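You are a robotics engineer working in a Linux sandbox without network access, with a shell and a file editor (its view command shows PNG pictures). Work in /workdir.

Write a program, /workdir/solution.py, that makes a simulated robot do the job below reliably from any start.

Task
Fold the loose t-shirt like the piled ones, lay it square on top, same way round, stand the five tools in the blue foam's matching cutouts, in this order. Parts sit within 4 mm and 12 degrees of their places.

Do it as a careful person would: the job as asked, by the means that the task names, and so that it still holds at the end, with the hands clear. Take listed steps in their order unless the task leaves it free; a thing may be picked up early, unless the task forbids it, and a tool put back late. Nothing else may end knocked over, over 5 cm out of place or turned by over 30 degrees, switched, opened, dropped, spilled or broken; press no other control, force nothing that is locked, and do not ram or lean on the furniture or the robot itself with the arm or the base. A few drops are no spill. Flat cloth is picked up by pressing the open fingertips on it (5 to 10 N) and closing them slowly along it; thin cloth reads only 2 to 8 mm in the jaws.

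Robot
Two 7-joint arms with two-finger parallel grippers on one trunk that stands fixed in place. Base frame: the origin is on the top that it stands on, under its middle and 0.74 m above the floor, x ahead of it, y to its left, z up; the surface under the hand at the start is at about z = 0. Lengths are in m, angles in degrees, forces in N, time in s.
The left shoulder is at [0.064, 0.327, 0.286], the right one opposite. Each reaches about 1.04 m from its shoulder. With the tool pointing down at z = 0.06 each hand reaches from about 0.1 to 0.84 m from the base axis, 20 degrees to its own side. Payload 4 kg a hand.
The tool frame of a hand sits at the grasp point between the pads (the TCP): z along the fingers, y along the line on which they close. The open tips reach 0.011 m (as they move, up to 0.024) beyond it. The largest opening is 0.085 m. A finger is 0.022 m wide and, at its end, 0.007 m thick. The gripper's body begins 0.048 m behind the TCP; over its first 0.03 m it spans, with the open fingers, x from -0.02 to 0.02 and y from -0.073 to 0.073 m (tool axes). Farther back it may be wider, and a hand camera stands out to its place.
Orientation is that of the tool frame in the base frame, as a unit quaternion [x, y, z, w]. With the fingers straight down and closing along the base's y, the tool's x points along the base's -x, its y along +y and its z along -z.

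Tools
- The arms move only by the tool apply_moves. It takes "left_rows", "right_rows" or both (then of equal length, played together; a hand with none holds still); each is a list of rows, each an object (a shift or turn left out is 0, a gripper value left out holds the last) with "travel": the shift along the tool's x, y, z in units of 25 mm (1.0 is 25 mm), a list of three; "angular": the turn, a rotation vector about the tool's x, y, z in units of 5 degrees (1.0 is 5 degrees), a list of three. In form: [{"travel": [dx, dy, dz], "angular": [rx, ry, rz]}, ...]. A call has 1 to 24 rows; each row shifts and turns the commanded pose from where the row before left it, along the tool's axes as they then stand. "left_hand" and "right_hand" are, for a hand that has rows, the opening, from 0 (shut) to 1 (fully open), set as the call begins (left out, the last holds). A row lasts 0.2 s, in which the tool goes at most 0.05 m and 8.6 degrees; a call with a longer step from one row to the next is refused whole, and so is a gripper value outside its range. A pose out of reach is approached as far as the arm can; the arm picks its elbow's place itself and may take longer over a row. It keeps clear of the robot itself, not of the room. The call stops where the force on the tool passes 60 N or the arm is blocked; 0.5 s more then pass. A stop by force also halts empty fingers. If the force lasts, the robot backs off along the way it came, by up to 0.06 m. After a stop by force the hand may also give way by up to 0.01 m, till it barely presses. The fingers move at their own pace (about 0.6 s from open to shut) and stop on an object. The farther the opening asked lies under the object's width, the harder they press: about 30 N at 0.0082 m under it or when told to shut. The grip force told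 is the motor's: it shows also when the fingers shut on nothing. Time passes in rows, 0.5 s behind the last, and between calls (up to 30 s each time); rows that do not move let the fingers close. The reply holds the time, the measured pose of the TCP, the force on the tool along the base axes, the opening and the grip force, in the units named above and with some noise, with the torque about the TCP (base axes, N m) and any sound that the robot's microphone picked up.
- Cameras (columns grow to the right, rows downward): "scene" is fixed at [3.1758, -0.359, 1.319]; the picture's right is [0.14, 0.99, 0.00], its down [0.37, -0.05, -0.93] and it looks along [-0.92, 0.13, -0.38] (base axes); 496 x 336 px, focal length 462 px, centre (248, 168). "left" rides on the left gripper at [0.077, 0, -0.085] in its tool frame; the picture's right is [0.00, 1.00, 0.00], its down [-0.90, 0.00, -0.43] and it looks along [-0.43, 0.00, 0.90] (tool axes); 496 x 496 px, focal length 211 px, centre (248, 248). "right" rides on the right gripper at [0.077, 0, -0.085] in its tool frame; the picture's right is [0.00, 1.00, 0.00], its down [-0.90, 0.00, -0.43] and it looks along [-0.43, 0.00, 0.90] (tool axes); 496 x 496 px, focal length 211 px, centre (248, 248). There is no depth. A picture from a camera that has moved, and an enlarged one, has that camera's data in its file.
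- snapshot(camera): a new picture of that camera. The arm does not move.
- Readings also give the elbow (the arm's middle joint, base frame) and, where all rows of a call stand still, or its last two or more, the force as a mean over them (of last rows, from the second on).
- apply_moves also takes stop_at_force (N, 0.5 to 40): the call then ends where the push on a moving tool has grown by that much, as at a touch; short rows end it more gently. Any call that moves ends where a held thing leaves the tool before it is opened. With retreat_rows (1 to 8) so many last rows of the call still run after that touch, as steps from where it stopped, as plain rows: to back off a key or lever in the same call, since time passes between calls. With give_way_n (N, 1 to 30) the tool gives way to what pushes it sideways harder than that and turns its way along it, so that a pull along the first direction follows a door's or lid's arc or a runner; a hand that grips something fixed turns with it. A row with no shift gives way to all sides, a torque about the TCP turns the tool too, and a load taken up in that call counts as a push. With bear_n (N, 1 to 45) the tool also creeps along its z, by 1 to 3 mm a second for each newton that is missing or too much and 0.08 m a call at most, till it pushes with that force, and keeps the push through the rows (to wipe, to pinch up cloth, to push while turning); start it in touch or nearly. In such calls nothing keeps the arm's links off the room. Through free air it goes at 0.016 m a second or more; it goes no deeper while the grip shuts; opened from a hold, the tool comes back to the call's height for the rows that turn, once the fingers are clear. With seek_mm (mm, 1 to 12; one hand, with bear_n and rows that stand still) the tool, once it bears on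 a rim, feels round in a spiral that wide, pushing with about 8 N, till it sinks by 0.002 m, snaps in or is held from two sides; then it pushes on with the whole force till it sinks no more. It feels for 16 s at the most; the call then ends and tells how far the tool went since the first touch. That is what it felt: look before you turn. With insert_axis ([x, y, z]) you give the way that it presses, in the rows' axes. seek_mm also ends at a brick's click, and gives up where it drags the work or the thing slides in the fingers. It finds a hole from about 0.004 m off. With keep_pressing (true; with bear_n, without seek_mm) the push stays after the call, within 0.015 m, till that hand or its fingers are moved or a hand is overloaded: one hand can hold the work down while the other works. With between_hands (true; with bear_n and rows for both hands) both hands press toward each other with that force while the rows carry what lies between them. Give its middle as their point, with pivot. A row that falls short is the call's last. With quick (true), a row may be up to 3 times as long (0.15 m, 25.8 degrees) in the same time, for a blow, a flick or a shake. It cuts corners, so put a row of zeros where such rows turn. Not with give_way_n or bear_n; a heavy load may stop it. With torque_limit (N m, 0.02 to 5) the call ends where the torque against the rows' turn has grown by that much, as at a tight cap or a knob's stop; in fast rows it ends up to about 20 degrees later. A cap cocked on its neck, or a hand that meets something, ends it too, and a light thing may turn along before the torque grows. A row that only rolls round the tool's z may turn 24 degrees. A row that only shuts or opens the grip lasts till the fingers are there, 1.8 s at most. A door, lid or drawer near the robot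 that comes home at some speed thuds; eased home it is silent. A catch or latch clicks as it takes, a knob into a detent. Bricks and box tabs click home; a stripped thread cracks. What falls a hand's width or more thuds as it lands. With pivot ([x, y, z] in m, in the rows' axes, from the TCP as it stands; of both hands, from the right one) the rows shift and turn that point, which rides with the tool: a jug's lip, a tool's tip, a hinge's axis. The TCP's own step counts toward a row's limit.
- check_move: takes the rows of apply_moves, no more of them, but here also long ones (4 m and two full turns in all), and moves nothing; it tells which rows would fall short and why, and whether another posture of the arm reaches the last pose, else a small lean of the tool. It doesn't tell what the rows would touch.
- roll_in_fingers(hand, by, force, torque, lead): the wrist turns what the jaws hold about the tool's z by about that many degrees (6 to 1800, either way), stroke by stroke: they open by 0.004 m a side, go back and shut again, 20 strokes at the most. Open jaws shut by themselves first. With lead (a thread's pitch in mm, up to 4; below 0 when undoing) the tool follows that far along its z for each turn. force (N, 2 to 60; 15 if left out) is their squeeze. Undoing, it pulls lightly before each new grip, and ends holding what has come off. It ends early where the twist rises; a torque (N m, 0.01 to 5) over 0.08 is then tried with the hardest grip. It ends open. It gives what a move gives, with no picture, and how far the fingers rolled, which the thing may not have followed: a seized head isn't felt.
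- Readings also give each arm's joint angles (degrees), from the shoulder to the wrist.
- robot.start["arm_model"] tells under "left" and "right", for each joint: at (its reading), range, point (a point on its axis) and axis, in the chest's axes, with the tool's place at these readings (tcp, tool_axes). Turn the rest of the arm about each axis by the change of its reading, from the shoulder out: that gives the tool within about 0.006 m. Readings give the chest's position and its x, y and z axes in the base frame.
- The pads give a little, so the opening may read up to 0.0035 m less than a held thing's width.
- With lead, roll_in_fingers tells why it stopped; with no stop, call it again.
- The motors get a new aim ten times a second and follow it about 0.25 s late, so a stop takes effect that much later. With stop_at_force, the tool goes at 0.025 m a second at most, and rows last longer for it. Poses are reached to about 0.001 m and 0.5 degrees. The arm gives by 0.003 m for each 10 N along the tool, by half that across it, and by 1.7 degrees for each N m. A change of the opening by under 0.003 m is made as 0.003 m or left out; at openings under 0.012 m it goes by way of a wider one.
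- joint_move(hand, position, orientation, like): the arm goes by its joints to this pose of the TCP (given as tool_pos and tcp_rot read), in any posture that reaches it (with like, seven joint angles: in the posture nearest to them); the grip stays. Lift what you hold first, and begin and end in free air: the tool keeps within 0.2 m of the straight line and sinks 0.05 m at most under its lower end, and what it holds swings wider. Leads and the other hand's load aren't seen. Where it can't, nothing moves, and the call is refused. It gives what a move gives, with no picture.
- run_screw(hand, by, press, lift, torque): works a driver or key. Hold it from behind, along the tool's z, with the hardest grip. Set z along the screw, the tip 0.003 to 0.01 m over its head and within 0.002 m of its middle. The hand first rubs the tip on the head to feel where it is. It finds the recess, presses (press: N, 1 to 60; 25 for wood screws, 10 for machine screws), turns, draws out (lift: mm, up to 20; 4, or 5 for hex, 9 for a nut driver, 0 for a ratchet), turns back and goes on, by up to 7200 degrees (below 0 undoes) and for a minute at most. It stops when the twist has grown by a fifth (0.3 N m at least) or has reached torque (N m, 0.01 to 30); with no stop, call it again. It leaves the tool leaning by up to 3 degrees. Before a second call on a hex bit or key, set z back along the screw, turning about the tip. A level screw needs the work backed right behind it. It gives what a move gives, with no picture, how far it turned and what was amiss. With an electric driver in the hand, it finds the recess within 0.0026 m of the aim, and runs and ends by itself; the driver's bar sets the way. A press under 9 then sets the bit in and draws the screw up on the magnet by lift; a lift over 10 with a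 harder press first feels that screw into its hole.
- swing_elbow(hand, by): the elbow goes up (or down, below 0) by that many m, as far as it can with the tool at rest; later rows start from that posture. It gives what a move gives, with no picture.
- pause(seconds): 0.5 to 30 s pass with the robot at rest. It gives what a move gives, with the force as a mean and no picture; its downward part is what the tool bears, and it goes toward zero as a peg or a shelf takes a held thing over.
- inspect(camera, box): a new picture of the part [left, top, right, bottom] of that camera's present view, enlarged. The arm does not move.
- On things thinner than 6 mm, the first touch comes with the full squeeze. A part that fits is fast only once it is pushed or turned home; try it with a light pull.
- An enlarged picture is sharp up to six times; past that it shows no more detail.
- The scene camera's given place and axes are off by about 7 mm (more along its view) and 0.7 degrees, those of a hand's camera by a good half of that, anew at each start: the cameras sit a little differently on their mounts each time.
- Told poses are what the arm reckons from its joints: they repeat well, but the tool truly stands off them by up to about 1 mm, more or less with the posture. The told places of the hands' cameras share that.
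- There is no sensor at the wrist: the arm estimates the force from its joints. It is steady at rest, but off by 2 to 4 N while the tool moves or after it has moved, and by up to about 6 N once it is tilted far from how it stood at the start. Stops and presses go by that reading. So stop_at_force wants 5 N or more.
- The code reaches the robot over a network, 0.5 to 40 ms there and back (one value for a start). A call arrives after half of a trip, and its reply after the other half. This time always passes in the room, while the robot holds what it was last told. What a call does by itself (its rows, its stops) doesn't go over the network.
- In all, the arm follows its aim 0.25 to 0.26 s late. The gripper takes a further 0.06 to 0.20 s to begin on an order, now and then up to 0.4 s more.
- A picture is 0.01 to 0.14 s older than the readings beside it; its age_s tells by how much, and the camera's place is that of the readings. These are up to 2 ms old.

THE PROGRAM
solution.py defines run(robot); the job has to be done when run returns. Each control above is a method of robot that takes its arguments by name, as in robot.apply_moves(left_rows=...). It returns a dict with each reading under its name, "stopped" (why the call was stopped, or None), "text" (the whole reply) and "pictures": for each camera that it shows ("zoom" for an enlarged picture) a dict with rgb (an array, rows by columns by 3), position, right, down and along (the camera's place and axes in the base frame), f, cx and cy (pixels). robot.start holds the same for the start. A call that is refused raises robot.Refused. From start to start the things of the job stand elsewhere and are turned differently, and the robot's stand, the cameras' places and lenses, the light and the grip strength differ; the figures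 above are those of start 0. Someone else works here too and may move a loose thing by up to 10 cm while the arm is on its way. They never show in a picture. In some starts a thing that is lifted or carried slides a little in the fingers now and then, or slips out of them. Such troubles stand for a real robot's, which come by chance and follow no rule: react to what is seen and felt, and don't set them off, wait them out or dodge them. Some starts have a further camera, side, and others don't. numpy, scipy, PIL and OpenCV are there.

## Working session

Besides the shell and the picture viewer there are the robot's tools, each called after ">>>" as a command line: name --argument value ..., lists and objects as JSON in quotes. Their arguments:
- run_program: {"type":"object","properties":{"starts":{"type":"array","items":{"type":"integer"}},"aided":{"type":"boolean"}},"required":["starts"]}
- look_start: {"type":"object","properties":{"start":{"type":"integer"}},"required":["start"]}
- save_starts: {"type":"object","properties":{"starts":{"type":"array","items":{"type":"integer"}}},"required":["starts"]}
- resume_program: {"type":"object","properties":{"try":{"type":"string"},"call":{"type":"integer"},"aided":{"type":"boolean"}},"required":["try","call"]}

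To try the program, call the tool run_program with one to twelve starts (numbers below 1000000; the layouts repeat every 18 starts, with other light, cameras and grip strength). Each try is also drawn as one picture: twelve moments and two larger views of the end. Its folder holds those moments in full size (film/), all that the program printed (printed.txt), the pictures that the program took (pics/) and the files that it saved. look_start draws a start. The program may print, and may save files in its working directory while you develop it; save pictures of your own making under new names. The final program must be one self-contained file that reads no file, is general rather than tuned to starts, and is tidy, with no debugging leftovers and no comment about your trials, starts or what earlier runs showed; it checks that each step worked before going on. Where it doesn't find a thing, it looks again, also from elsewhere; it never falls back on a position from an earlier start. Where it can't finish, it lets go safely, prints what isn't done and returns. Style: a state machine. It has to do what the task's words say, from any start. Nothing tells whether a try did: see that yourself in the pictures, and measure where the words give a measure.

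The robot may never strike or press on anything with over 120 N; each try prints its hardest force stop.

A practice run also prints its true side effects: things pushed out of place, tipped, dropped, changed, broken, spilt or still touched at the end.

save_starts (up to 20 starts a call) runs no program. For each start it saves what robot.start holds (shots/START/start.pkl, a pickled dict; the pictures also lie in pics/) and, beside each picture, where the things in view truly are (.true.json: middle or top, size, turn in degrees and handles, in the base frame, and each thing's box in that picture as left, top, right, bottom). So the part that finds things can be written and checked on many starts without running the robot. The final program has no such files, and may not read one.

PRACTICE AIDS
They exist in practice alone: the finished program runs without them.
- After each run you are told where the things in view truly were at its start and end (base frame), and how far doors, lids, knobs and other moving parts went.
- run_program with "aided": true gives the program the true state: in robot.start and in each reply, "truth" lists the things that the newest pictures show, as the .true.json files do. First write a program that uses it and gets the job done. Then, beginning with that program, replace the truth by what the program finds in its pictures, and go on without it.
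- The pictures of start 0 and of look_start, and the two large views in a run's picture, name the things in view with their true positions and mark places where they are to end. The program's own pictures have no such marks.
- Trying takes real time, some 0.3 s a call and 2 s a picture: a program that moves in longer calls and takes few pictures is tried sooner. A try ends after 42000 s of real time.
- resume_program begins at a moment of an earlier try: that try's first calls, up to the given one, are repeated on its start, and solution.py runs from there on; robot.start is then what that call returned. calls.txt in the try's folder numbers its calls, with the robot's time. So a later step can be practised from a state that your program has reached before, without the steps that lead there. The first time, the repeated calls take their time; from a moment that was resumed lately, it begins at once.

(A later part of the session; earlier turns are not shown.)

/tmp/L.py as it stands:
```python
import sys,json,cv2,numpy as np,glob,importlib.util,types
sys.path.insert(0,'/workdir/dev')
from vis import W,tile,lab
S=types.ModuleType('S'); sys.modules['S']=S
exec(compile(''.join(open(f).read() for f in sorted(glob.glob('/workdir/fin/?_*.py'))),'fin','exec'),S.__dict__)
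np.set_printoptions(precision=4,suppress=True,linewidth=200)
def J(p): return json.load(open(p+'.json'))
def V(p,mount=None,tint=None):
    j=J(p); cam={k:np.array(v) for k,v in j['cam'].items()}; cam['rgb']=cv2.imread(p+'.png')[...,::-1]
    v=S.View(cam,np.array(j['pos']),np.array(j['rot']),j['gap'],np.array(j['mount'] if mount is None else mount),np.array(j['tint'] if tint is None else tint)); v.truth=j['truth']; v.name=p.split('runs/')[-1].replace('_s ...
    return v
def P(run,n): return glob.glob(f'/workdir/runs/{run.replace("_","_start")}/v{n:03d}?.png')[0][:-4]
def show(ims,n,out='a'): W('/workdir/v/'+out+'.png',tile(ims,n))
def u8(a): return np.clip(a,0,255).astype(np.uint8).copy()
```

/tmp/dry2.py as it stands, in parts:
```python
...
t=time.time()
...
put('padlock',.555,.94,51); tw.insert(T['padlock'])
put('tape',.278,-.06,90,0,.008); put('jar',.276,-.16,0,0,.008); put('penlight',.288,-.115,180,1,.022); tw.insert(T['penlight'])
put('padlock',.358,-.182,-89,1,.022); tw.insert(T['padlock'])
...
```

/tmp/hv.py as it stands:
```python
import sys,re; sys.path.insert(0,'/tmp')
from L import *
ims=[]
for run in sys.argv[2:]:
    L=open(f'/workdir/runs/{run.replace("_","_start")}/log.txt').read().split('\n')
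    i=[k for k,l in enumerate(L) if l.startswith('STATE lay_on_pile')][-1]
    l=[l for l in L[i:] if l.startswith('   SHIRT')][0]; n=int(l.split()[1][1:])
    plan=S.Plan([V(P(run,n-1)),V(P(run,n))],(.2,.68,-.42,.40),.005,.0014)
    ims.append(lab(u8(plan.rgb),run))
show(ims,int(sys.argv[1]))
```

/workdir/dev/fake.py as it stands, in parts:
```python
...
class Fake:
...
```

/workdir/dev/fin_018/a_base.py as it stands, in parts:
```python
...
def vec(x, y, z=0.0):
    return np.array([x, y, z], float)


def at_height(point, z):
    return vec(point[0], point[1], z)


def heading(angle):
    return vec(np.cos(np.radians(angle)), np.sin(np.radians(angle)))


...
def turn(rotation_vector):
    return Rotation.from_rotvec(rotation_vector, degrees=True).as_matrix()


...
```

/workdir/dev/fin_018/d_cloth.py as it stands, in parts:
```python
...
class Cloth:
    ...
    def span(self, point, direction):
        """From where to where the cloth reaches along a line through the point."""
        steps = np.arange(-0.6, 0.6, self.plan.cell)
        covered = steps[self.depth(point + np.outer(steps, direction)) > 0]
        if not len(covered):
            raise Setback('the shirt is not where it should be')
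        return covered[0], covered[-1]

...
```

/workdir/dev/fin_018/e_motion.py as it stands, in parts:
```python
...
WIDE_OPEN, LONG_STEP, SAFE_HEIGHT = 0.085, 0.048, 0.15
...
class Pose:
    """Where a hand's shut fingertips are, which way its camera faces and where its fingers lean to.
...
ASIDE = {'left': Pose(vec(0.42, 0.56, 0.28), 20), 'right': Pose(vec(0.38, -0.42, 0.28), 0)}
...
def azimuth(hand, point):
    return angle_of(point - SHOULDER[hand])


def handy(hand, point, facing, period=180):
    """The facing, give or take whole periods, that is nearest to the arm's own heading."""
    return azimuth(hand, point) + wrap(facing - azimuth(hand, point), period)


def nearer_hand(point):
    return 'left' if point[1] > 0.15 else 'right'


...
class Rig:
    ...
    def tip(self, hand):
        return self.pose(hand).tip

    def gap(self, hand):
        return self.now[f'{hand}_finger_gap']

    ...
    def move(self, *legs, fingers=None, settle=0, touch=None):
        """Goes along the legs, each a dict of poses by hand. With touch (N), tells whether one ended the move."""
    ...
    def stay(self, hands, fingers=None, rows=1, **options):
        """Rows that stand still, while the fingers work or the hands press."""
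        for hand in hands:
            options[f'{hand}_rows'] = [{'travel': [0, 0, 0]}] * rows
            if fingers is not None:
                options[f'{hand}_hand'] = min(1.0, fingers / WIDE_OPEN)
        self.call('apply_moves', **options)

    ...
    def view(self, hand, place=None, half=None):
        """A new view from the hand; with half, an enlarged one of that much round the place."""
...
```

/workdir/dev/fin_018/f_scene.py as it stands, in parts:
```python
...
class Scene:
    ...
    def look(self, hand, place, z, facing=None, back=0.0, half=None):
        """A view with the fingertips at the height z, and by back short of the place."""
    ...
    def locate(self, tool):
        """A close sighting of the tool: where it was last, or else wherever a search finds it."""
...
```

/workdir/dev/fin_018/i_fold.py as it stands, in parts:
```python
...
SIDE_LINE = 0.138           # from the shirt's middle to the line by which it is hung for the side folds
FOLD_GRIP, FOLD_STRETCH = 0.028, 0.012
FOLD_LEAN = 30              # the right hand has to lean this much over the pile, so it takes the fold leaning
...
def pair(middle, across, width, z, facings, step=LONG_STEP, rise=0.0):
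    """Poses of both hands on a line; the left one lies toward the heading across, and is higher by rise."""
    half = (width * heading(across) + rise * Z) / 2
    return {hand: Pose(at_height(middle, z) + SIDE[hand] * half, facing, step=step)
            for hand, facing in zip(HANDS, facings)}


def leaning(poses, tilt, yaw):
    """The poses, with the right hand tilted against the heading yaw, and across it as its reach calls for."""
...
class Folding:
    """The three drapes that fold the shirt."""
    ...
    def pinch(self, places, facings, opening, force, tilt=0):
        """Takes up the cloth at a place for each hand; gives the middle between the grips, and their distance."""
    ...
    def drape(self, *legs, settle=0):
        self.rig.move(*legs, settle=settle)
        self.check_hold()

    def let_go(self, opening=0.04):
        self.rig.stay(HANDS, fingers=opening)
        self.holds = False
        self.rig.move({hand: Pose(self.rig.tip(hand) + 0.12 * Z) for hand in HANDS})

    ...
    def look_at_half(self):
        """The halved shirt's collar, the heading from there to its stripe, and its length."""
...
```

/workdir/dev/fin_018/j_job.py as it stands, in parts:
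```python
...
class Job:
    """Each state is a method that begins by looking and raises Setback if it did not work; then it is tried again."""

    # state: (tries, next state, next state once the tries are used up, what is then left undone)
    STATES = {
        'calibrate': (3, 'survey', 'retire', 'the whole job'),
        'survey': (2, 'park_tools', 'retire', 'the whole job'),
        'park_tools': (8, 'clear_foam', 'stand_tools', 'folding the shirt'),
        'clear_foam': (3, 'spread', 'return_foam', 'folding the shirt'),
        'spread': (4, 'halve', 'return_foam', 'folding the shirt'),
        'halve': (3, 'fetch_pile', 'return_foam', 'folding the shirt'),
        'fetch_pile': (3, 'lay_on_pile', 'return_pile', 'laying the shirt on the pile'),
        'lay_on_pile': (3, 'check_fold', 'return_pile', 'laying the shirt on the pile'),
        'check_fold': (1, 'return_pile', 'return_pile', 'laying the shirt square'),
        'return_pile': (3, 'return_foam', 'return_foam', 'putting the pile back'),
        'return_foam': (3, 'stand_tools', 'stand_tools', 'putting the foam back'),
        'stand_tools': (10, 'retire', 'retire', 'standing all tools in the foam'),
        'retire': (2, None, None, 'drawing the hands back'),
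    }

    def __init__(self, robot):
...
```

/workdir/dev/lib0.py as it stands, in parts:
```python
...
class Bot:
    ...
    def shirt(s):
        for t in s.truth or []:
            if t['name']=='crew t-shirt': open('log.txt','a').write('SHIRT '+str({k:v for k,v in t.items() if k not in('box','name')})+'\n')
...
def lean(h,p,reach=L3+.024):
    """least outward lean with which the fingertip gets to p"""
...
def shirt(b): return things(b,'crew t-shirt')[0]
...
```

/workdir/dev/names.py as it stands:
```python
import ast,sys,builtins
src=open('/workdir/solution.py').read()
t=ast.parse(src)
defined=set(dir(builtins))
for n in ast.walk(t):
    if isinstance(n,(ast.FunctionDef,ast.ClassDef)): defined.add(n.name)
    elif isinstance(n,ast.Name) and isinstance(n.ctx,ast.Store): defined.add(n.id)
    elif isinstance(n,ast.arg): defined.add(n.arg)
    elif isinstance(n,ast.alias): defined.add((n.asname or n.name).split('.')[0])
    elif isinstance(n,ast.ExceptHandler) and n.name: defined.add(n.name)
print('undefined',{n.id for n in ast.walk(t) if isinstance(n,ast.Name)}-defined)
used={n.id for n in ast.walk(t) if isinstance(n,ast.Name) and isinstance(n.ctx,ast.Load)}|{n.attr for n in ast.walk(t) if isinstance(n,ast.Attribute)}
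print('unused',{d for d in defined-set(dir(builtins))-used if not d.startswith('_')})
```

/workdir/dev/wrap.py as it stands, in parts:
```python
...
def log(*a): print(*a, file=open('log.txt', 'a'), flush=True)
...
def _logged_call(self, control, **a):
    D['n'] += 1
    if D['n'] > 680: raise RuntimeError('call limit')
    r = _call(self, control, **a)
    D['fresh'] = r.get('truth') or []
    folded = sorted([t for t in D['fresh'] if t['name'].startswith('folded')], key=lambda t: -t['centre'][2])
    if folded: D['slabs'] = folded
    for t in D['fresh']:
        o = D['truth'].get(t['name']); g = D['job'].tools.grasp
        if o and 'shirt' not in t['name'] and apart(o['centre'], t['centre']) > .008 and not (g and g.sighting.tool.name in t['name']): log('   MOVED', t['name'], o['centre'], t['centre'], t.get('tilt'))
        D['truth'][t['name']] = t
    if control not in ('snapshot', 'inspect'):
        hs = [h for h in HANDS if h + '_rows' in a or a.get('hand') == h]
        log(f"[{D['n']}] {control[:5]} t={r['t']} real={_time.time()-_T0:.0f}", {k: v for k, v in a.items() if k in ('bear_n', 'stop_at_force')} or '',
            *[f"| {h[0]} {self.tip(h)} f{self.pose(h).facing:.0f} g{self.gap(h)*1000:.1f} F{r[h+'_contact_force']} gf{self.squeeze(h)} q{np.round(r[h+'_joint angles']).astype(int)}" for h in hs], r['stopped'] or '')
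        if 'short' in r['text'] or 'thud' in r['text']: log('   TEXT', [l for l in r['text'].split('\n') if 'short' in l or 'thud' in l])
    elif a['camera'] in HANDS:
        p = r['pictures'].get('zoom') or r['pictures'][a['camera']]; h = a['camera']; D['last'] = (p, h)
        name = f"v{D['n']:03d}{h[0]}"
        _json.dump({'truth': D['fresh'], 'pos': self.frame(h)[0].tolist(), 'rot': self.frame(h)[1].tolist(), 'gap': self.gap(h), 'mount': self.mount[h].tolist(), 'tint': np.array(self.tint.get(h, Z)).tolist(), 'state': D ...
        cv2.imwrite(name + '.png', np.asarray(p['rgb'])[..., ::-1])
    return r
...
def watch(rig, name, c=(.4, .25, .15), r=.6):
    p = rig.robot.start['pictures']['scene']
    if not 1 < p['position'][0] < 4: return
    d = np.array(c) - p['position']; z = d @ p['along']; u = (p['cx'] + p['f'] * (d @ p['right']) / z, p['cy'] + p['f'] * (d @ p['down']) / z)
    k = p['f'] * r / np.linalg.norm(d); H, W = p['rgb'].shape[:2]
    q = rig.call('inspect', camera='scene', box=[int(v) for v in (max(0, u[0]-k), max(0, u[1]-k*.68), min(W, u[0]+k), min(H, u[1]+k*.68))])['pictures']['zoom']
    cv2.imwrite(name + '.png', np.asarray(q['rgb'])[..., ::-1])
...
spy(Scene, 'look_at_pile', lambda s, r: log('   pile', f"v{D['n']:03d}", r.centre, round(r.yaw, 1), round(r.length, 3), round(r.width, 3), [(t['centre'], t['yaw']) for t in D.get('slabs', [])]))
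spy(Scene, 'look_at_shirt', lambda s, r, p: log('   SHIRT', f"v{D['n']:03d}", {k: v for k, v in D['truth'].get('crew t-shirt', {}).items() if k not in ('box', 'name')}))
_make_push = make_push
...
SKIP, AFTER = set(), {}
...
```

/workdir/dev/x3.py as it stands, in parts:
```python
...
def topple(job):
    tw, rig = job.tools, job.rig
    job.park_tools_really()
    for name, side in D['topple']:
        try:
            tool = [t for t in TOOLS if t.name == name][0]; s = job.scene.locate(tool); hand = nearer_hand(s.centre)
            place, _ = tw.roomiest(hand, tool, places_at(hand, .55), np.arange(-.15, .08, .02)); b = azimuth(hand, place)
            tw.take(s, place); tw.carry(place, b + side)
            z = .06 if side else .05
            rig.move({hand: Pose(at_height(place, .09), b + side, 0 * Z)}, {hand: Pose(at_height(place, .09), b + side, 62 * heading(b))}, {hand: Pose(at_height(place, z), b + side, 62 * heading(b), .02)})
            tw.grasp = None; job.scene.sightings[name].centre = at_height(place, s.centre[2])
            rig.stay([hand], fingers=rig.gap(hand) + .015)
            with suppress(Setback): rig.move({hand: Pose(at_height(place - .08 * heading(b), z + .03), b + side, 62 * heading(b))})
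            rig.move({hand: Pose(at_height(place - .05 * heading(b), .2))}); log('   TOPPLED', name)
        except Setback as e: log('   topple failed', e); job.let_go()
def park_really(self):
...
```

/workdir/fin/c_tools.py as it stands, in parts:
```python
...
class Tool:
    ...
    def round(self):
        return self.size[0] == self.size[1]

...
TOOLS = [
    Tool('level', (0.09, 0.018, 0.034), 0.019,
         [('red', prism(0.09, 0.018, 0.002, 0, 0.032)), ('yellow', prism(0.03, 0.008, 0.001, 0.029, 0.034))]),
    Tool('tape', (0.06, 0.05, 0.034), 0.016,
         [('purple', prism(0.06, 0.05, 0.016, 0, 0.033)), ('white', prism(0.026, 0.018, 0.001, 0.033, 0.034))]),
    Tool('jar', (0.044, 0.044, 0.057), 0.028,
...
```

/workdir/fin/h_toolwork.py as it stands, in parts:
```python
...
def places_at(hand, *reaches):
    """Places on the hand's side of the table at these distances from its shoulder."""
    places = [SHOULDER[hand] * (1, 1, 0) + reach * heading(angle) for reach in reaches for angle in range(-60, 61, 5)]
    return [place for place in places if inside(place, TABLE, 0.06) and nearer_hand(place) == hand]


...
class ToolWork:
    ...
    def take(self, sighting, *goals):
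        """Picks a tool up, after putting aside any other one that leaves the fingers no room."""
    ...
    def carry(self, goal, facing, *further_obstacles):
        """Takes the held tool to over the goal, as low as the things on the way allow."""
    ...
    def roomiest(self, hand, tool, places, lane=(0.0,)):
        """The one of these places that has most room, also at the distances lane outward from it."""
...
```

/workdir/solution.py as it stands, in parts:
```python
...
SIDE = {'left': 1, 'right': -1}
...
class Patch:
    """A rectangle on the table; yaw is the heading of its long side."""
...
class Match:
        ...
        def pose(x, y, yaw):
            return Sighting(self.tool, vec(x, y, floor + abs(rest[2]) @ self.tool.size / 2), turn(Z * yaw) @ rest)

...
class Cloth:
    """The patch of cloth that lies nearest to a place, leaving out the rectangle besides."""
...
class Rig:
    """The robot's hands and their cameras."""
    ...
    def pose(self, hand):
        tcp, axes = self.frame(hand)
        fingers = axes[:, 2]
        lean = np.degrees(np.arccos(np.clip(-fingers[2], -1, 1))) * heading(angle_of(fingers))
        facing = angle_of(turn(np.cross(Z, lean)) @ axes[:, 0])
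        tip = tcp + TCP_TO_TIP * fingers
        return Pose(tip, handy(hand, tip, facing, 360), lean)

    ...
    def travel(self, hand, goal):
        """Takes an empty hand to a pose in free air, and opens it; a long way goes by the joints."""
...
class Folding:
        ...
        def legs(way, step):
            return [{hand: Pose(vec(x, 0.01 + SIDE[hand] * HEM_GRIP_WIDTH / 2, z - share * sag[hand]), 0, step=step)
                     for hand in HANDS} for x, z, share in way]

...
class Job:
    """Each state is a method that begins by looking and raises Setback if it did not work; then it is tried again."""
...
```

View /workdir/v/a.png

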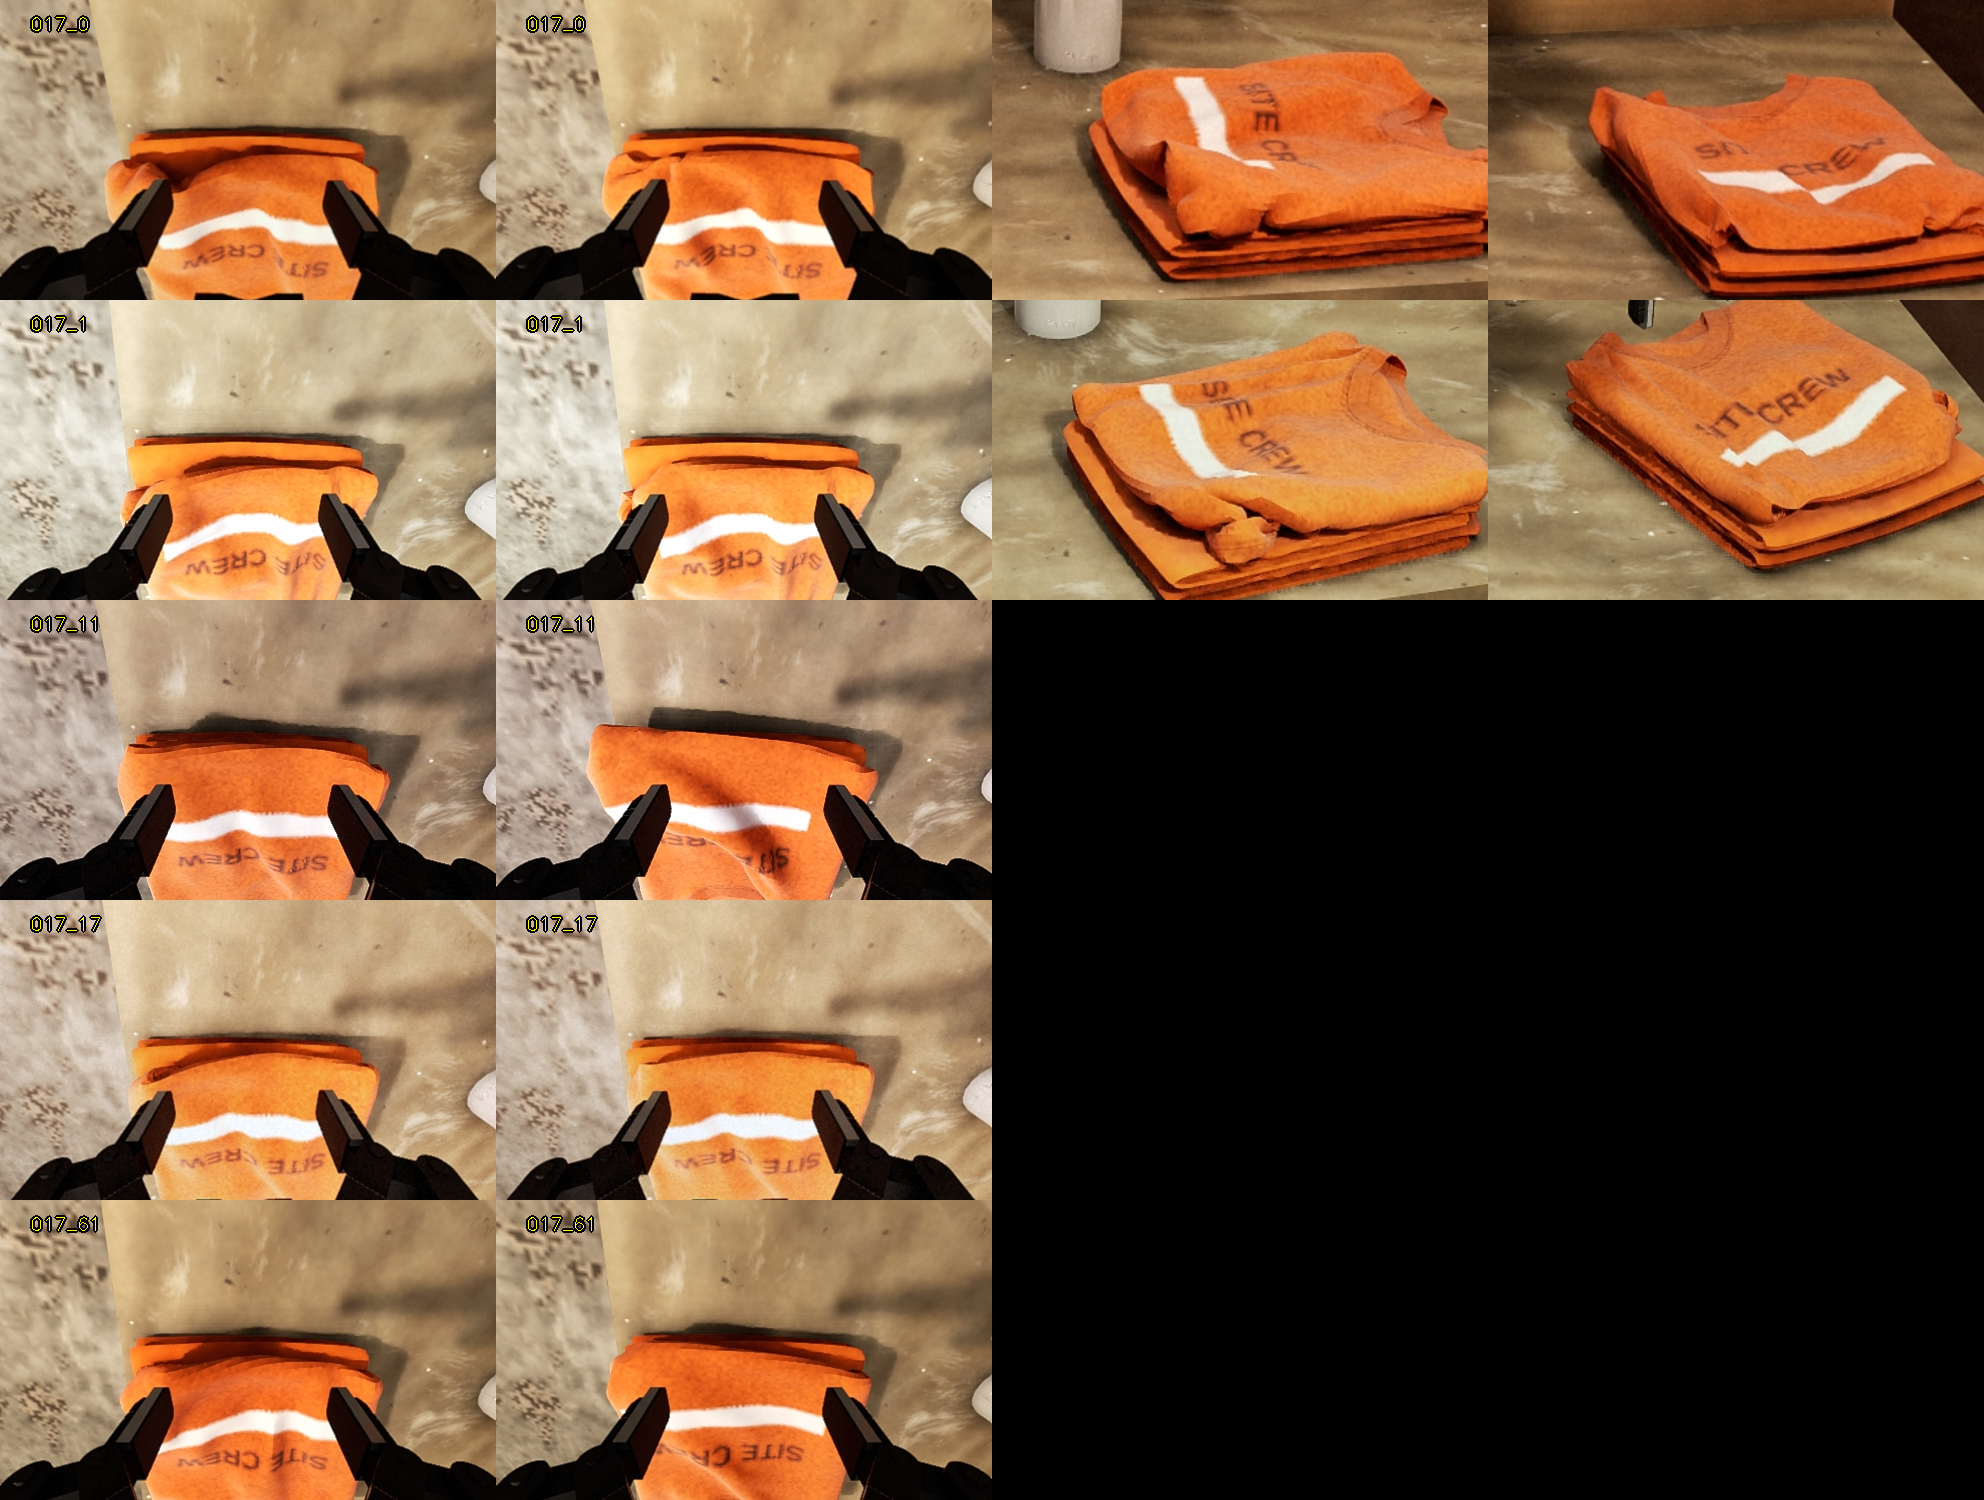

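```bash
cd /workdir; cat dev/mk2.py; cat /tmp/dry2.py | head -40; sed -i 's/> 680/> 900/' dev/wrap.py; cat > dev/x4.py <<'E'
def shirt_log(tag): log('   T', tag, {k: v for k, v in D['truth'].get('crew t-shirt', {}).items() if k not in ('box', 'name')})
V0 = [(-.1, .555), (.157, .32)]
VARS = {0: (V0, V0),
        1: ([(-.1, .5), (.04, .36), (.19, .335)],) * 2,
        2: ([(-.11, .41), (-.04, .335), (.2, .31)],) * 2,
        3: ([(-.1, .555), (.06, .36), (.195, .285)],) * 2,
        4: ([(-.1, .555), (.06, .405), (.157, .32)], [(-.1, .53), (.04, .355), (.19, .295)])}
ORDER = {0: 0, 1: 1, 3: 2, 4: 3, 7: 4, 9: 1, 13: 2, 14: 3, 43: 4, 187: 0, 15: 1, 8: 3}
PLAN = {0: [('level', 90)], 1: [('level', -90)], 4: [('tape', 0)], 9: [('penlight', 0)], 14: [('level', 90)], 3: [('jar', 0)]}
def variant(key):
    k = ORDER.get(key, 0); step = 1 if key in (0, 1, 3, 4, 7, 15) else 2
    D['order'] = [(k + step * i) % 5 for i in range(5)]; D['topple'] = PLAN.get(key, []); log('VAR', D['order'])
def lay_on_pile(self):
    collar, yaw, length = self.look_at_half()
    line = collar - SIDE_LINE * heading(yaw + 90)
    shoulder, fold = self.scene.shirt.span(line, heading(yaw))
    near, far = max(shoulder + 0.018, self.hem_depth + 0.014), fold - FOLD_GRIP
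    places = {'left': line + near * heading(yaw), 'right': line + far * heading(yaw)}
    pile = self.scene.pile
    middle, width = self.pinch(places, (yaw, yaw + 175), 0.06, 10, FOLD_LEAN)
    target = pile.centre + ((near + far - length) / 2 + .003) * heading(pile.yaw)
    def line_at(place, turned, z, step=0.045):
        poses = pair(place, turned + 180, width + FOLD_STRETCH, z, (turned, turned + 175), step)
        return leaning(poses, FOLD_LEAN, turned)
    def over_pile(across, z, step=.04): return line_at(target + across * heading(pile.yaw + 90), pile.yaw, z, step)
    def both(l, r): return {'left': over_pile(*l)['left'], 'right': over_pile(*r)['right']}
    self.drape(line_at(middle, yaw, 0.1), line_at(middle + 0.04 * Y, -45, 0.27), line_at(vec(0.36, 0.04), pile.yaw, 0.45), line_at(vec(0.3, 0.17), pile.yaw, 0.59))
    self.drape(over_pile(-0.13, 0.59), settle=2)
    for i, v in enumerate(D['order']):
        if i: self.drape(over_pile(-.06, .3, .048), over_pile(-.12, .56, .048), settle=2)
        self.drape(*(both(l, r) for l, r in zip(*VARS[v])))
        watch(self.rig, f"w{i}a_{v}", at_height(pile.centre + .1 * X, .15), .33)
        self.drape(over_pile(-.117, .054))
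        watch(self.rig, f"w{i}b_{v}", at_height(pile.centre, .05), .26)
        self.rig.view('left'); shirt_log(f"trial {i} {v} v{D['n']:03d}"); log('   slabs', D.get('slabs'))
    self.scene.shirt, self.scene.pile_top = None, 0.09
    self.let_go(0.034)
    self.rig.move({'right': Pose(vec(0.42, 0.1, 0.25), 60)}, {'right': ASIDE['right']})
Folding.lay_on_pile = lay_on_pile
def pat(job, u, v, force):
    p = job.scene.pile; rig = job.rig; place = p.centre + turn(Z * p.yaw) @ vec(u, v); f = handy('left', place, p.yaw)
    def at(z, step=LONG_STEP): return {'left': Pose(at_height(place, z), f, 0 * Z, step)}
    rig.move(at(.125), fingers=0); rig.move(at(.11), at(.058, .02))
    rig.stay(['left'], rows=3, bear_n=force); z = rig.tip('left')[2]
    rig.move({'left': Pose(at_height(rig.tip('left'), .11), step=.015)}, {'left': Pose(at_height(rig.tip('left'), .125))})
    rig.view('left'); log('   PAT', (u, v, force), 'z', round(z, 4), 'top', D['truth']['crew t-shirt']['top_z'])
def pats(job):
    shirt_log('packet'); log('   slabs', D.get('slabs')); watch(job.rig, 'wo', at_height(job.scene.pile.centre, .05), .26)
    with suppress(Setback):
        for a in ((.165, .115, 12), (.12, .125, 12), (.165, -.115, 12), (0, .125, 12), (-.12, .125, 12), (0, -.125, 12)): pat(job, *a)
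    with suppress(Setback): job.scene.look('left', job.scene.pile.centre, 0.34, 0); log('   topview', f"v{D['n']:03d}")
    shirt_log('patted'); watch(job.rig, 'wp', at_height(job.scene.pile.centre, .05), .26)
AFTER['check_fold'] = pats
AFTER['retire'] = lambda job: (watch(job.rig, 'wend', (.25, .74, .05), .3), shirt_log('end'))
def topple(job):
    tw, rig = job.tools, job.rig
    for name, side in D['topple']:
        try:
            tool = [t for t in TOOLS if t.name == name][0]; s = job.scene.locate(tool); hand = nearer_hand(s.centre)
            place, _ = tw.roomiest(hand, tool, places_at(hand, .55), np.arange(-.15, .08, .02)); b = azimuth(hand, place)
            tw.take(s, place); tw.carry(place, b + side)
            z = .06 if side else .05
            rig.move({hand: Pose(at_height(place, .09), b + side, 0 * Z)}, {hand: Pose(at_height(place, .09), b + side, 62 * heading(b))}, {hand: Pose(at_height(place, z), b + side, 62 * heading(b), .02)})
            tw.grasp = None; job.scene.sightings[name].centre = at_height(place, s.centre[2])
            rig.stay([hand], fingers=rig.gap(hand) + .015)
            with suppress(Setback): rig.move({hand: Pose(at_height(place - .08 * heading(b), z + .03), b + side, 62 * heading(b))})
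            rig.move({hand: Pose(at_height(place - .05 * heading(b), .2))}); log('   TOPPLED', name)
        except Setback as e: log('   topple failed', e); job.let_go()
    D['topple'] = []
AFTER['return_foam'] = topple
E
python3 dev/mk2.py wrap.py x4.py; python3 dev/names.py
```

```text
import sys,pickle,glob,numpy as np
src=''.join(open(f).read() for f in sorted(glob.glob('/workdir/fin/?_*.py')))
if len(sys.argv)>1:
    K={}
    for f in glob.glob('/workdir/shots/*/start.pkl'):
        d=pickle.load(open(f,'rb')); K[tuple(float(x) for x in np.round(d['left_tool_pos'],3))]=int(f.split('/')[-2])
    src+=''.join(open('/workdir/dev/'+f).read()+'\n' for f in sys.argv[1:])+'KEYS='+repr(K)+'\n'
open('/workdir/solution.py','w').write(src); compile(src,'s','exec')
from hv import *
import fake,time
from dataclasses import replace
f=fake.Fake(7); job=S.Job(f); rig,scene,tw=job.rig,job.scene,job.tools
rig.view=lambda *a,**k: None
foam=S.find_foam(V(P('015_3',305))); scene.note_foam(foam); scene.look_at_foam=lambda h:(scene.look(h,foam.outline.centre,.2,back=.05),foam)[1]
scene.pile=S.Patch(S.vec(.18,.75),17,.372,.286)
S.Foam.has_moved=lambda *a: False
T={t.name:t for t in S.TOOLS}
def put(name,x,y,yaw,rest=0,floor=0):
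    R=T[name].rests[rest]; scene.sightings[name]=S.Sighting(T[name],S.vec(x,y,floor+abs(R[2])@T[name].size/2),S.turn(S.Z*yaw)@R)
def lc(rough):
    hand, place = S.nearer_hand(rough.centre), rough.centre
    facing = None if rough.footprint.corner else S.handy(hand, place, rough.footprint.yaw)
    scene.look(hand, place, max(0.14, rough.foot[2] + 0.11), facing, back=0.02, half=0.08)
    rough.centre[2]=rough.height/2+(0 if foam.outline.distance(rough.centre)>0 else .008 if rough.stands else .022); return rough
scene.look_closely=lc
ap=f.apply_moves
def apply(**k):
    k.pop('stop_at_force',None); r=ap(**k)
    for h in S.HANDS:
        if k.get(h+'_hand')==0: f.g[h]=W_[0]; r[h+'_finger_gap']=W_[0]
    return r
W_=[0]; f.apply_moves=apply
pk=tw.pick
def pick(g): W_[0]=g.width; print('  pick',g.sighting.tool.name,g.hand,'tilt',g.tilt,'facing',round(g.facing),g.sighting.centre,round(g.sighting.footprint.yaw)); pk(g)
tw.pick=pick
rl=tw.release
def release(): g=tw.grasp; print('  release',g.foot(rig.pose(g.hand)),round(rig.pose(g.hand).facing),f.q[g.hand].round()); rl()
tw.release=release
t=time.time()
put('level',.23,-.293,53); tw.park(T['level']); print(time.time()-t)
put('padlock',.555,.94,51); tw.insert(T['padlock'])
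put('tape',.278,-.06,90,0,.008); put('jar',.276,-.16,0,0,.008); put('penlight',.288,-.115,180,1,.022); tw.insert(T['penlight'])
put('padlock',.358,-.182,-89,1,.022); tw.insert(T['padlock'])
put('level',.5,.6,-60,2); tw.insert(T['level'])
put('jar',.4,.9,-130,1); tw.insert(T['jar'])
print(time.time()-t)
undefined set()
unused {'park_tools', 'return_foam', 'fetch_pile', 'check_fold', 'clear_foam', 'survey', 'retire', 'return_pile', 'stand_tools'}
```

```bash
cd /workdir; cat /tmp/dry1.py; cat dev/fake.py | head -70
```

```text
from hv import *
import fake,time
from dataclasses import replace
f=fake.Fake(7); job=S.Job(f); rig,scene=job.rig,job.scene
rig.view=lambda *a,**k: None
S.Cloth.has_moved=lambda *a: False
rig.squeeze=lambda h: 20
n,vs,t=shirts('015_7',('lay_on_pile',))[0]
def las(place):
    goals={h:S.Pose(S.at_height(place+.17*S.SIDE[h]*S.Y,.3),0) for h in S.HANDS}
    for h in S.HANDS: rig.travel(h,goals[h])
    scene.shirt=S.Cloth(vs,place,.005); return scene.shirt
scene.look_at_shirt=las
mv=rig.move
def move(*legs,**k):
    r=mv(*legs,**k); print(f.n,*[f"{h[0]} {rig.tip(h).round(3)} lean{rig.pose(h).lean[:2].round()} f{rig.pose(h).facing:.0f} q{f.q[h].round()}" for h in legs[-1]]); return r
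rig.move=move
for c,yaw in (((.425,.475),-87),((.443,.493),-93),((.407,.493),-81)):
    print('---',c,yaw); scene.pile=S.Patch(S.vec(*c),yaw,.372,.286); job.folding.lay_on_pile()
"""kinematic stand-in for dry runs: min-norm IK, prints joint-limit and clearance problems"""
import sys,pickle,json,glob,numpy as np,importlib.util,os
from scipy.spatial.transform import Rotation as Rot
sys.path.insert(0,'/workdir/dev')
import lib0
def segd(a,b,c,d):
    s=np.linspace(0,1,12)[:,None]; P=a+(b-a)*s; Q=c+(d-c)*s
    return np.linalg.norm(P[:,None]-Q[None],axis=2).min()
class Fake:
    class Refused(Exception): pass
    def __init__(s,n):
        s.start=pickle.load(open(f'/workdir/shots/{n}/start.pkl','rb')); T={}
        for f in glob.glob(f'/workdir/shots/{n}/pics/*.true.json'):
            for t in json.load(open(f))['things']: T[t['name']]=t
        s.truth=list(T.values()); s.start['truth']=s.truth
        s.arm={h:lib0.Arm(m) for h,m in s.start['arm_model'].items()}; s.q={h:np.array(s.start[h+'_joint angles']) for h in s.arm}
        s.p={h:s.arm[h].fk(s.q[h])[:2] for h in s.arm}; s.t=0; s.g={'left':.085,'right':.085}; s.n=0
    def rep(s,**k):
        s.n+=1; r={'t':round(s.t,1),'stopped':None,'text':'t:','truth':s.truth,'pictures':{**s.start['pictures'],'zoom':s.start['pictures']['left']}}
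        for h in s.arm:
            r.update({h+'_tool_pos':s.p[h][0].tolist(),h+'_tcp_rot':Rot.from_matrix(s.p[h][1]).as_quat().tolist(),h+'_contact_force':[0,0,0],h+'_ft_torque':[0,0,0],h+'_finger_gap':s.g[h],h+'_gripper_force':0,h+'_joint angles':s.q[h].tolist()})
        return r
    def snapshot(s,**k): return s.rep()
    inspect=pause=snapshot
    def joint_move(s,hand,position,orientation,like=None):
        R=Rot.from_quat(orientation).as_matrix(); s.q[hand],e=s.arm[hand].ik(np.array(position),R,like); s.p[hand]=(np.array(position),R); s.t+=6; return s.rep()
    def caps(s,h):
        c,R,P,X=s.arm[h].fk(s.q[h]); z=R[:,2]; x=R[:,0]; y=R[:,1]
        return {'col':(P[1]*[1,1,0],P[1],.048),'up':(P[1],P[3],.048),'fore':(P[3],P[5],.045),'wr':(P[5],c-.13*z,.045),'body':(c-.075*z-.035*y,c-.075*z+.035*y,.035),'fing':(c-.05*z,c+.015*z,.015),'cam':(c+.07*x-.11*z-.035*y,c+.07*x-.11*z+.035*y,.022)}
    def apply_moves(s,**k):
        n=max(len(k.get(h+'_rows') or []) for h in s.arm); assert n<=24; msg={}
        for i in range(n):
            for h in s.arm:
                if k.get(h+'_rows'):
                    r=k[h+'_rows'][i]; tr=np.array(r.get('travel',[0,0,0]))*.025; an=np.array(r.get('angular',[0,0,0]))*5
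                    lim=3 if k.get('quick') else 1
                    assert np.linalg.norm(tr)<=.05*lim and np.linalg.norm(an)<=8.6*lim,(tr,an)
                    if k.get('stop_at_force') and i>3: continue
                    p,R=s.p[h]; s.p[h]=(p+R@tr,R@Rot.from_rotvec(an,degrees=True).as_matrix())
                    q0=s.q[h].copy(); q0[2]*=.9
                    s.q[h],e=s.arm[h].ik(*s.p[h],q0,False)
                    if e>.002: msg[h+' ik']=(round(e,3),s.p[h][0].round(2),s.q[h].round())
                    if abs(s.q[h]-q0).max()>25: msg[h+' jump']=(s.p[h][0].round(2),q0.round(),s.q[h].round())
            C={h:s.caps(h) for h in s.arm}; mast=(np.array([-.03,0,0]),np.array([-.06,0,.85]),.03)
            pairs=[(a+'L-'+c+'R',C['left'][a],C['right'][c]) for a in C['left'] for c in C['right']]+[(a+h[0]+'-mast',C[h][a],mast) for h in C for a in C[h]]+[(a+h[0]+'-own',C[h][a],C[h][o]) for h in C for a in('wr','body','cam') for o in ('col','up')]
            for nm,a,c in pairs:
                d=segd(a[0],a[1],c[0],c[1])-a[2]-c[2]
                if d<.03 and d<msg.get(nm,1): msg[nm]=round(d,3)
        for h in s.arm:
            if k.get(h+'_hand') is not None: s.g[h]=max(.004,.085*k[h+'_hand'])
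        s.t+=.2*n+.5
        if msg: print('   !!',s.n+1,msg)
        return s.rep()
if __name__=='__main__':
    os.makedirs('/tmp/dry',exist_ok=True); os.chdir('/tmp/dry')
    sp=importlib.util.spec_from_file_location('sol','/workdir/solution.py'); m=importlib.util.module_from_spec(sp); sp.loader.exec_module(m)
    for n in sys.argv[1:]:
        f=Fake(int(n))
        if hasattr(m,'dry'): m.dry(f)
        m.run(f)
```

```bash
cd /tmp; ls hv.py; cat hv.py | head -3; cat > /tmp/dry4.py <<'E'
from L import *
import fake,os
os.makedirs('/tmp/dry',exist_ok=True); os.chdir('/tmp/dry')
M=types.ModuleType('M'); sys.modules['M']=M; exec(compile(open('/workdir/solution.py').read(),'sol','exec'),M.__dict__)
M.Rig.call=M._call; M.watch=lambda *a,**k:None
f=fake.Fake(7); job=M.Job(f); M.D['job']=job; rig,scene=job.rig,job.scene; M.variant(0)
rig.view=lambda *a,**k: None
M.Cloth.has_moved=lambda *a: False
rig.squeeze=lambda h: 20
L=open('/workdir/runs/017_start0/log.txt').read().split('\n')
i=[k for k,l in enumerate(L) if l.startswith('STATE lay_on_pile')][-1]
n=int([l for l in L[i:] if l.startswith('   SHIRT')][0].split()[1][1:]); vs=[V(P('017_0',n-1)),V(P('017_0',n))]
def las(place):
    goals={h:M.Pose(M.at_height(place+.17*M.SIDE[h]*M.Y,.3),0) for h in M.HANDS}
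    for h in M.HANDS: rig.travel(h,goals[h])
    scene.shirt=M.Cloth(vs,place,.005); return scene.shirt
scene.look_at_shirt=las
mv=rig.move
def move(*legs,**k):
    r=mv(*legs,**k); print(f.n,*[f"{h[0]} {rig.tip(h).round(3)} lean{rig.pose(h).lean[:2].round()} f{rig.pose(h).facing:.0f} q{f.q[h].round()}" for h in legs[-1]]); return r
rig.move=move
for c,yaw in (((.438,.488),-90),):
    print('---',c,yaw); scene.pile=M.Patch(M.vec(*c),yaw,.372,.286); job.folding.lay_on_pile()
M.D['truth']['crew t-shirt']={'top_z':0}
M.pats(job)
print(f.t)
E
python3 /tmp/dry4.py
```

```text
hv.py
import sys,re; sys.path.insert(0,'/tmp')
from L import *
ims=[]
--- (0.438, 0.488) -90
2 l [0.4   0.155 0.3  ] lean[0. 0.] f0 q[ 27.  10.   0.  92.  -0.  78. -27.]
4 r [ 0.4   -0.185  0.3  ] lean[0. 0.] f-0 q[ 23.   9.   0.  94.   0.  77. -23.]
6 r [ 0.538 -0.164  0.166] lean[-29.   3.] f174 q[ 13.  56.   0.  46.  -9. 106. 160.]
   !! 7 {'foreL-upR': np.float64(0.02), 'wrL-upR': np.float64(0.019)}
7 l [ 0.325 -0.159  0.16 ] lean[ 0. -0.] f-1 q[ 59.  39.  -5.  73.   3.  68. -63.]
   !! 8 {'foreL-upR': np.float64(0.017), 'wrL-upR': np.float64(0.017)}
8 l [ 0.325 -0.159  0.003] lean[ 0. -0.] f-1 q[ 60.  51.  -3.  82.   3.  47. -63.] r [ 0.538 -0.164  0.009] lean[-30.   1.] f174 q[ 14.  67.   1.  51.  -8.  91. 162.]
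   !! 11 {'foreL-upR': np.float64(0.018), 'wrL-upR': np.float64(0.018)}
11 l [0.3   0.283 0.59 ] lean[25. -5.] f-90 q[ 17. -19.   2.  67.   2. 106.  76.] r [0.3   0.057 0.595] lean[-0. 30.] f85 q[ 37.  10.  -8.  44. -20. 103.  32.]
12 l [0.308 0.566 0.59 ] lean[16. 15.] f-90 q[ 11.  -8.  41.  57.  10. 107. 126.] r [0.308 0.34  0.595] lean[24. 43.] f85 q[73. 27. -3. 34. 13. 71. 11.]
13 l [0.595 0.566 0.32 ] lean[0. 0.] f-90 q[-15.  41.  25.  41. -17. 100. 122.] r [0.595 0.34  0.326] lean[20. 36.] f85 q[46. 52. -7. 33. -3. 55. 37.]
14 l [0.321 0.566 0.054] lean[-0.  0.] f-90 q[-32.  28.  13. 123. -12.  31. 144.] r [0.321 0.34  0.06 ] lean[ 0. 30.] f85 q[ 56.  52. -12.  79. -12.  24.  34.]
15 l [0.318 0.566 0.56 ] lean[13. 12.] f-90 q[-33.  -2.   9.  59.   0. 106. 132.] r [0.318 0.34  0.565] lean[17. 42.] f85 q[70. 29.  2. 34. -0. 72. 16.]
16 l [0.628 0.566 0.335] lean[4. 2.] f-90 q[-22.  43.   3.  34.  -2.  99. 113.] r [0.628 0.34  0.34 ] lean[25. 38.] f85 q[47. 52. -0. 33. -9. 50. 41.]
17 l [0.321 0.566 0.054] lean[0. 0.] f-90 q[-41.  27.   1. 122.  -1.  30. 133.] r [0.321 0.34  0.06 ] lean[ 0. 30.] f85 q[ 58.  52.  -9.  79. -17.  24.  37.]
18 l [0.318 0.566 0.56 ] lean[13. 12.] f-90 q[-40.  -2.   2.  59.   0. 106. 133.] r [0.318 0.34  0.565] lean[17. 42.] f85 q[71. 29.  4. 34. -2. 72. 17.]
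19 l [0.638 0.566 0.31 ] lean[3. 1.] f-90 q[-23.  45.  -1.  34.   1.  98. 112.] r [0.638 0.34  0.316] lean[23. 39.] f85 q[ 45.  54.  -0.  33. -13.  49.  44.]
20 l [0.321 0.566 0.054] lean[0. 0.] f-90 q[-43.  27.  -1. 122.   1.  30. 132.] r [0.321 0.34  0.06 ] lean[ 0. 30.] f85 q[ 59.  51.  -7.  79. -20.  24.  39.]
21 l [0.318 0.566 0.56 ] lean[13. 12.] f-90 q[-42.  -2.   1.  59.  -0. 106. 133.] r [0.318 0.34  0.565] lean[17. 42.] f85 q[71. 29.  6. 34. -3. 72. 17.]
22 l [0.633 0.566 0.285] lean[0. 0.] f-90 q[-23.  47.  -2.  34.   1.  99. 112.] r [0.633 0.34  0.291] lean[23. 36.] f85 q[ 47.  55.   0.  34. -10.  50.  42.]
23 l [0.321 0.566 0.054] lean[-0.  0.] f-90 q[-43.  27.  -1. 122.   1.  30. 131.] r [0.321 0.34  0.06 ] lean[ 0. 30.] f85 q[ 58.  51.  -8.  79. -18.  24.  38.]
24 l [0.318 0.566 0.56 ] lean[13. 12.] f-90 q[-42.  -2.   1.  59.  -0. 106. 133.] r [0.318 0.34  0.565] lean[17. 42.] f85 q[71. 29.  5. 34. -3. 72. 17.]
25 l [0.595 0.566 0.32 ] lean[0. 0.] f-90 q[-25.  41.  -2.  40.   2.  99. 113.] r [0.628 0.34  0.301] lean[23. 36.] f85 q[ 47.  54.   1.  33. -10.  51.  42.]
26 l [0.321 0.566 0.054] lean[-0.  0.] f-90 q[-43.  27.  -1. 122.   1.  30. 131.] r [0.321 0.34  0.06 ] lean[ 0. 30.] f85 q[ 58.  51.  -8.  79. -18.  24.  38.]
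28 l [0.321 0.566 0.174] lean[ 0. -0.] f-90 q[-43.  14.  -1. 113.   0.  53. 132.] r [0.321 0.34  0.179] lean[3. 8.] f85 q[71. 57. 10. 34. -9. 81. 19.]
29 r [ 0.38 -0.42  0.28] lean[ 0. -0.] f-0 q[ 12.   4.  30. 104.  -2.  73.  19.]
30 l [0.553 0.323 0.125] lean[-0.  0.] f-90 q[-3. 34. -6. 90.  4. 56. 86.]
31 l [0.553 0.323 0.058] lean[ 0. -0.] f-90 q[-2. 40. -4. 95.  4. 46. 86.]
33 l [0.553 0.323 0.125] lean[0. 0.] f-90 q[-2. 34. -4. 91.  2. 56. 87.]
34 l [0.563 0.368 0.125] lean[-0.  0.] f90 q[ 13.  37.  28.  89. -19.  59. -70.]
35 l [0.563 0.368 0.058] lean[-0.  0.] f90 q[  9.  42.  21.  93. -19.  49. -70.]
37 l [0.563 0.368 0.125] lean[ 0. -0.] f90 q[  6.  35.  17.  89. -11.  58. -76.]
38 l [0.323 0.323 0.125] lean[-0.  0.] f-90 q[-19.  10. -22. 131.   6.  40.  82.]
39 l [0.323 0.323 0.058] lean[ 0. -0.] f-90 q[-10.  21. -14. 137.  13.  23.  75.]
41 l [0.323 0.323 0.125] lean[0. 0.] f-90 q[-12.   9. -15. 132.   4.  39.  84.]
42 l [0.563 0.488 0.125] lean[-0. -0.] f90 q[ -4.  39.  23.  84. -16.  61. -59.]
43 l [0.563 0.488 0.058] lean[0. 0.] f90 q[ -7.  44.  18.  88. -16.  51. -60.]
45 l [0.563 0.488 0.125] lean[-0.  0.] f90 q[ -9.  38.  14.  83. -10.  60. -65.]
46 l [0.563 0.608 0.125] lean[-0.  0.] f90 q[-23.  44.  12.  72.  -9.  66. -55.]
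47 l [0.563 0.608 0.058] lean[0. 0.] f90 q[-24.  48.  10.  76.  -9.  57. -55.]
49 l [0.563 0.608 0.125] lean[0. 0.] f90 q[-25.  43.   7.  72.  -5.  65. -57.]
50 l [0.313 0.488 0.125] lean[0. 0.] f90 q[-27.  13.   6. 127.  -2.  41. -56.]
51 l [0.313 0.488 0.058] lean[0. 0.] f90 q[-29.  22.   4. 132.  -3.  26. -54.]
53 l [0.313 0.488 0.125] lean[0. 0.] f90 q[-29.  13.   4. 127.  -1.  41. -56.]
54 l [0.313 0.488 0.15 ] lean[0. 0.] f90 q[-29.  10.   3. 124.  -1.  46. -57.]
55 l [0.438 0.488 0.34 ] lean[ 0. -0.] f-0 q[-29.  14.  -8.  81.   2.  86.  21.]
126.99999999999994
```

```bash
cd /workdir; sed -i "s/f = handy('left', place, p.yaw)$/f = handy('left', place, p.yaw + 90)/" dev/x4.py; grep -n "p.yaw + 90" dev/x4.py | cut -c1-60; python3 dev/mk2.py wrap.py x4.py; python3 /tmp/dry4.py | tail -4
```

```text
41:    p = job.scene.pile; rig = job.rig; place = p.centre +
53 l [0.313 0.488 0.125] lean[0. 0.] f-0 q[-32.  13.   0. 126.  -0.  41.  32.]
54 l [0.313 0.488 0.15 ] lean[0. 0.] f-0 q[-32.  10.   0. 124.  -0.  46.  32.]
55 l [0.438 0.488 0.34 ] lean[-0.  0.] f0 q[-24.  13.  -2.  81.   0.  86.  22.]
114.79999999999997
```

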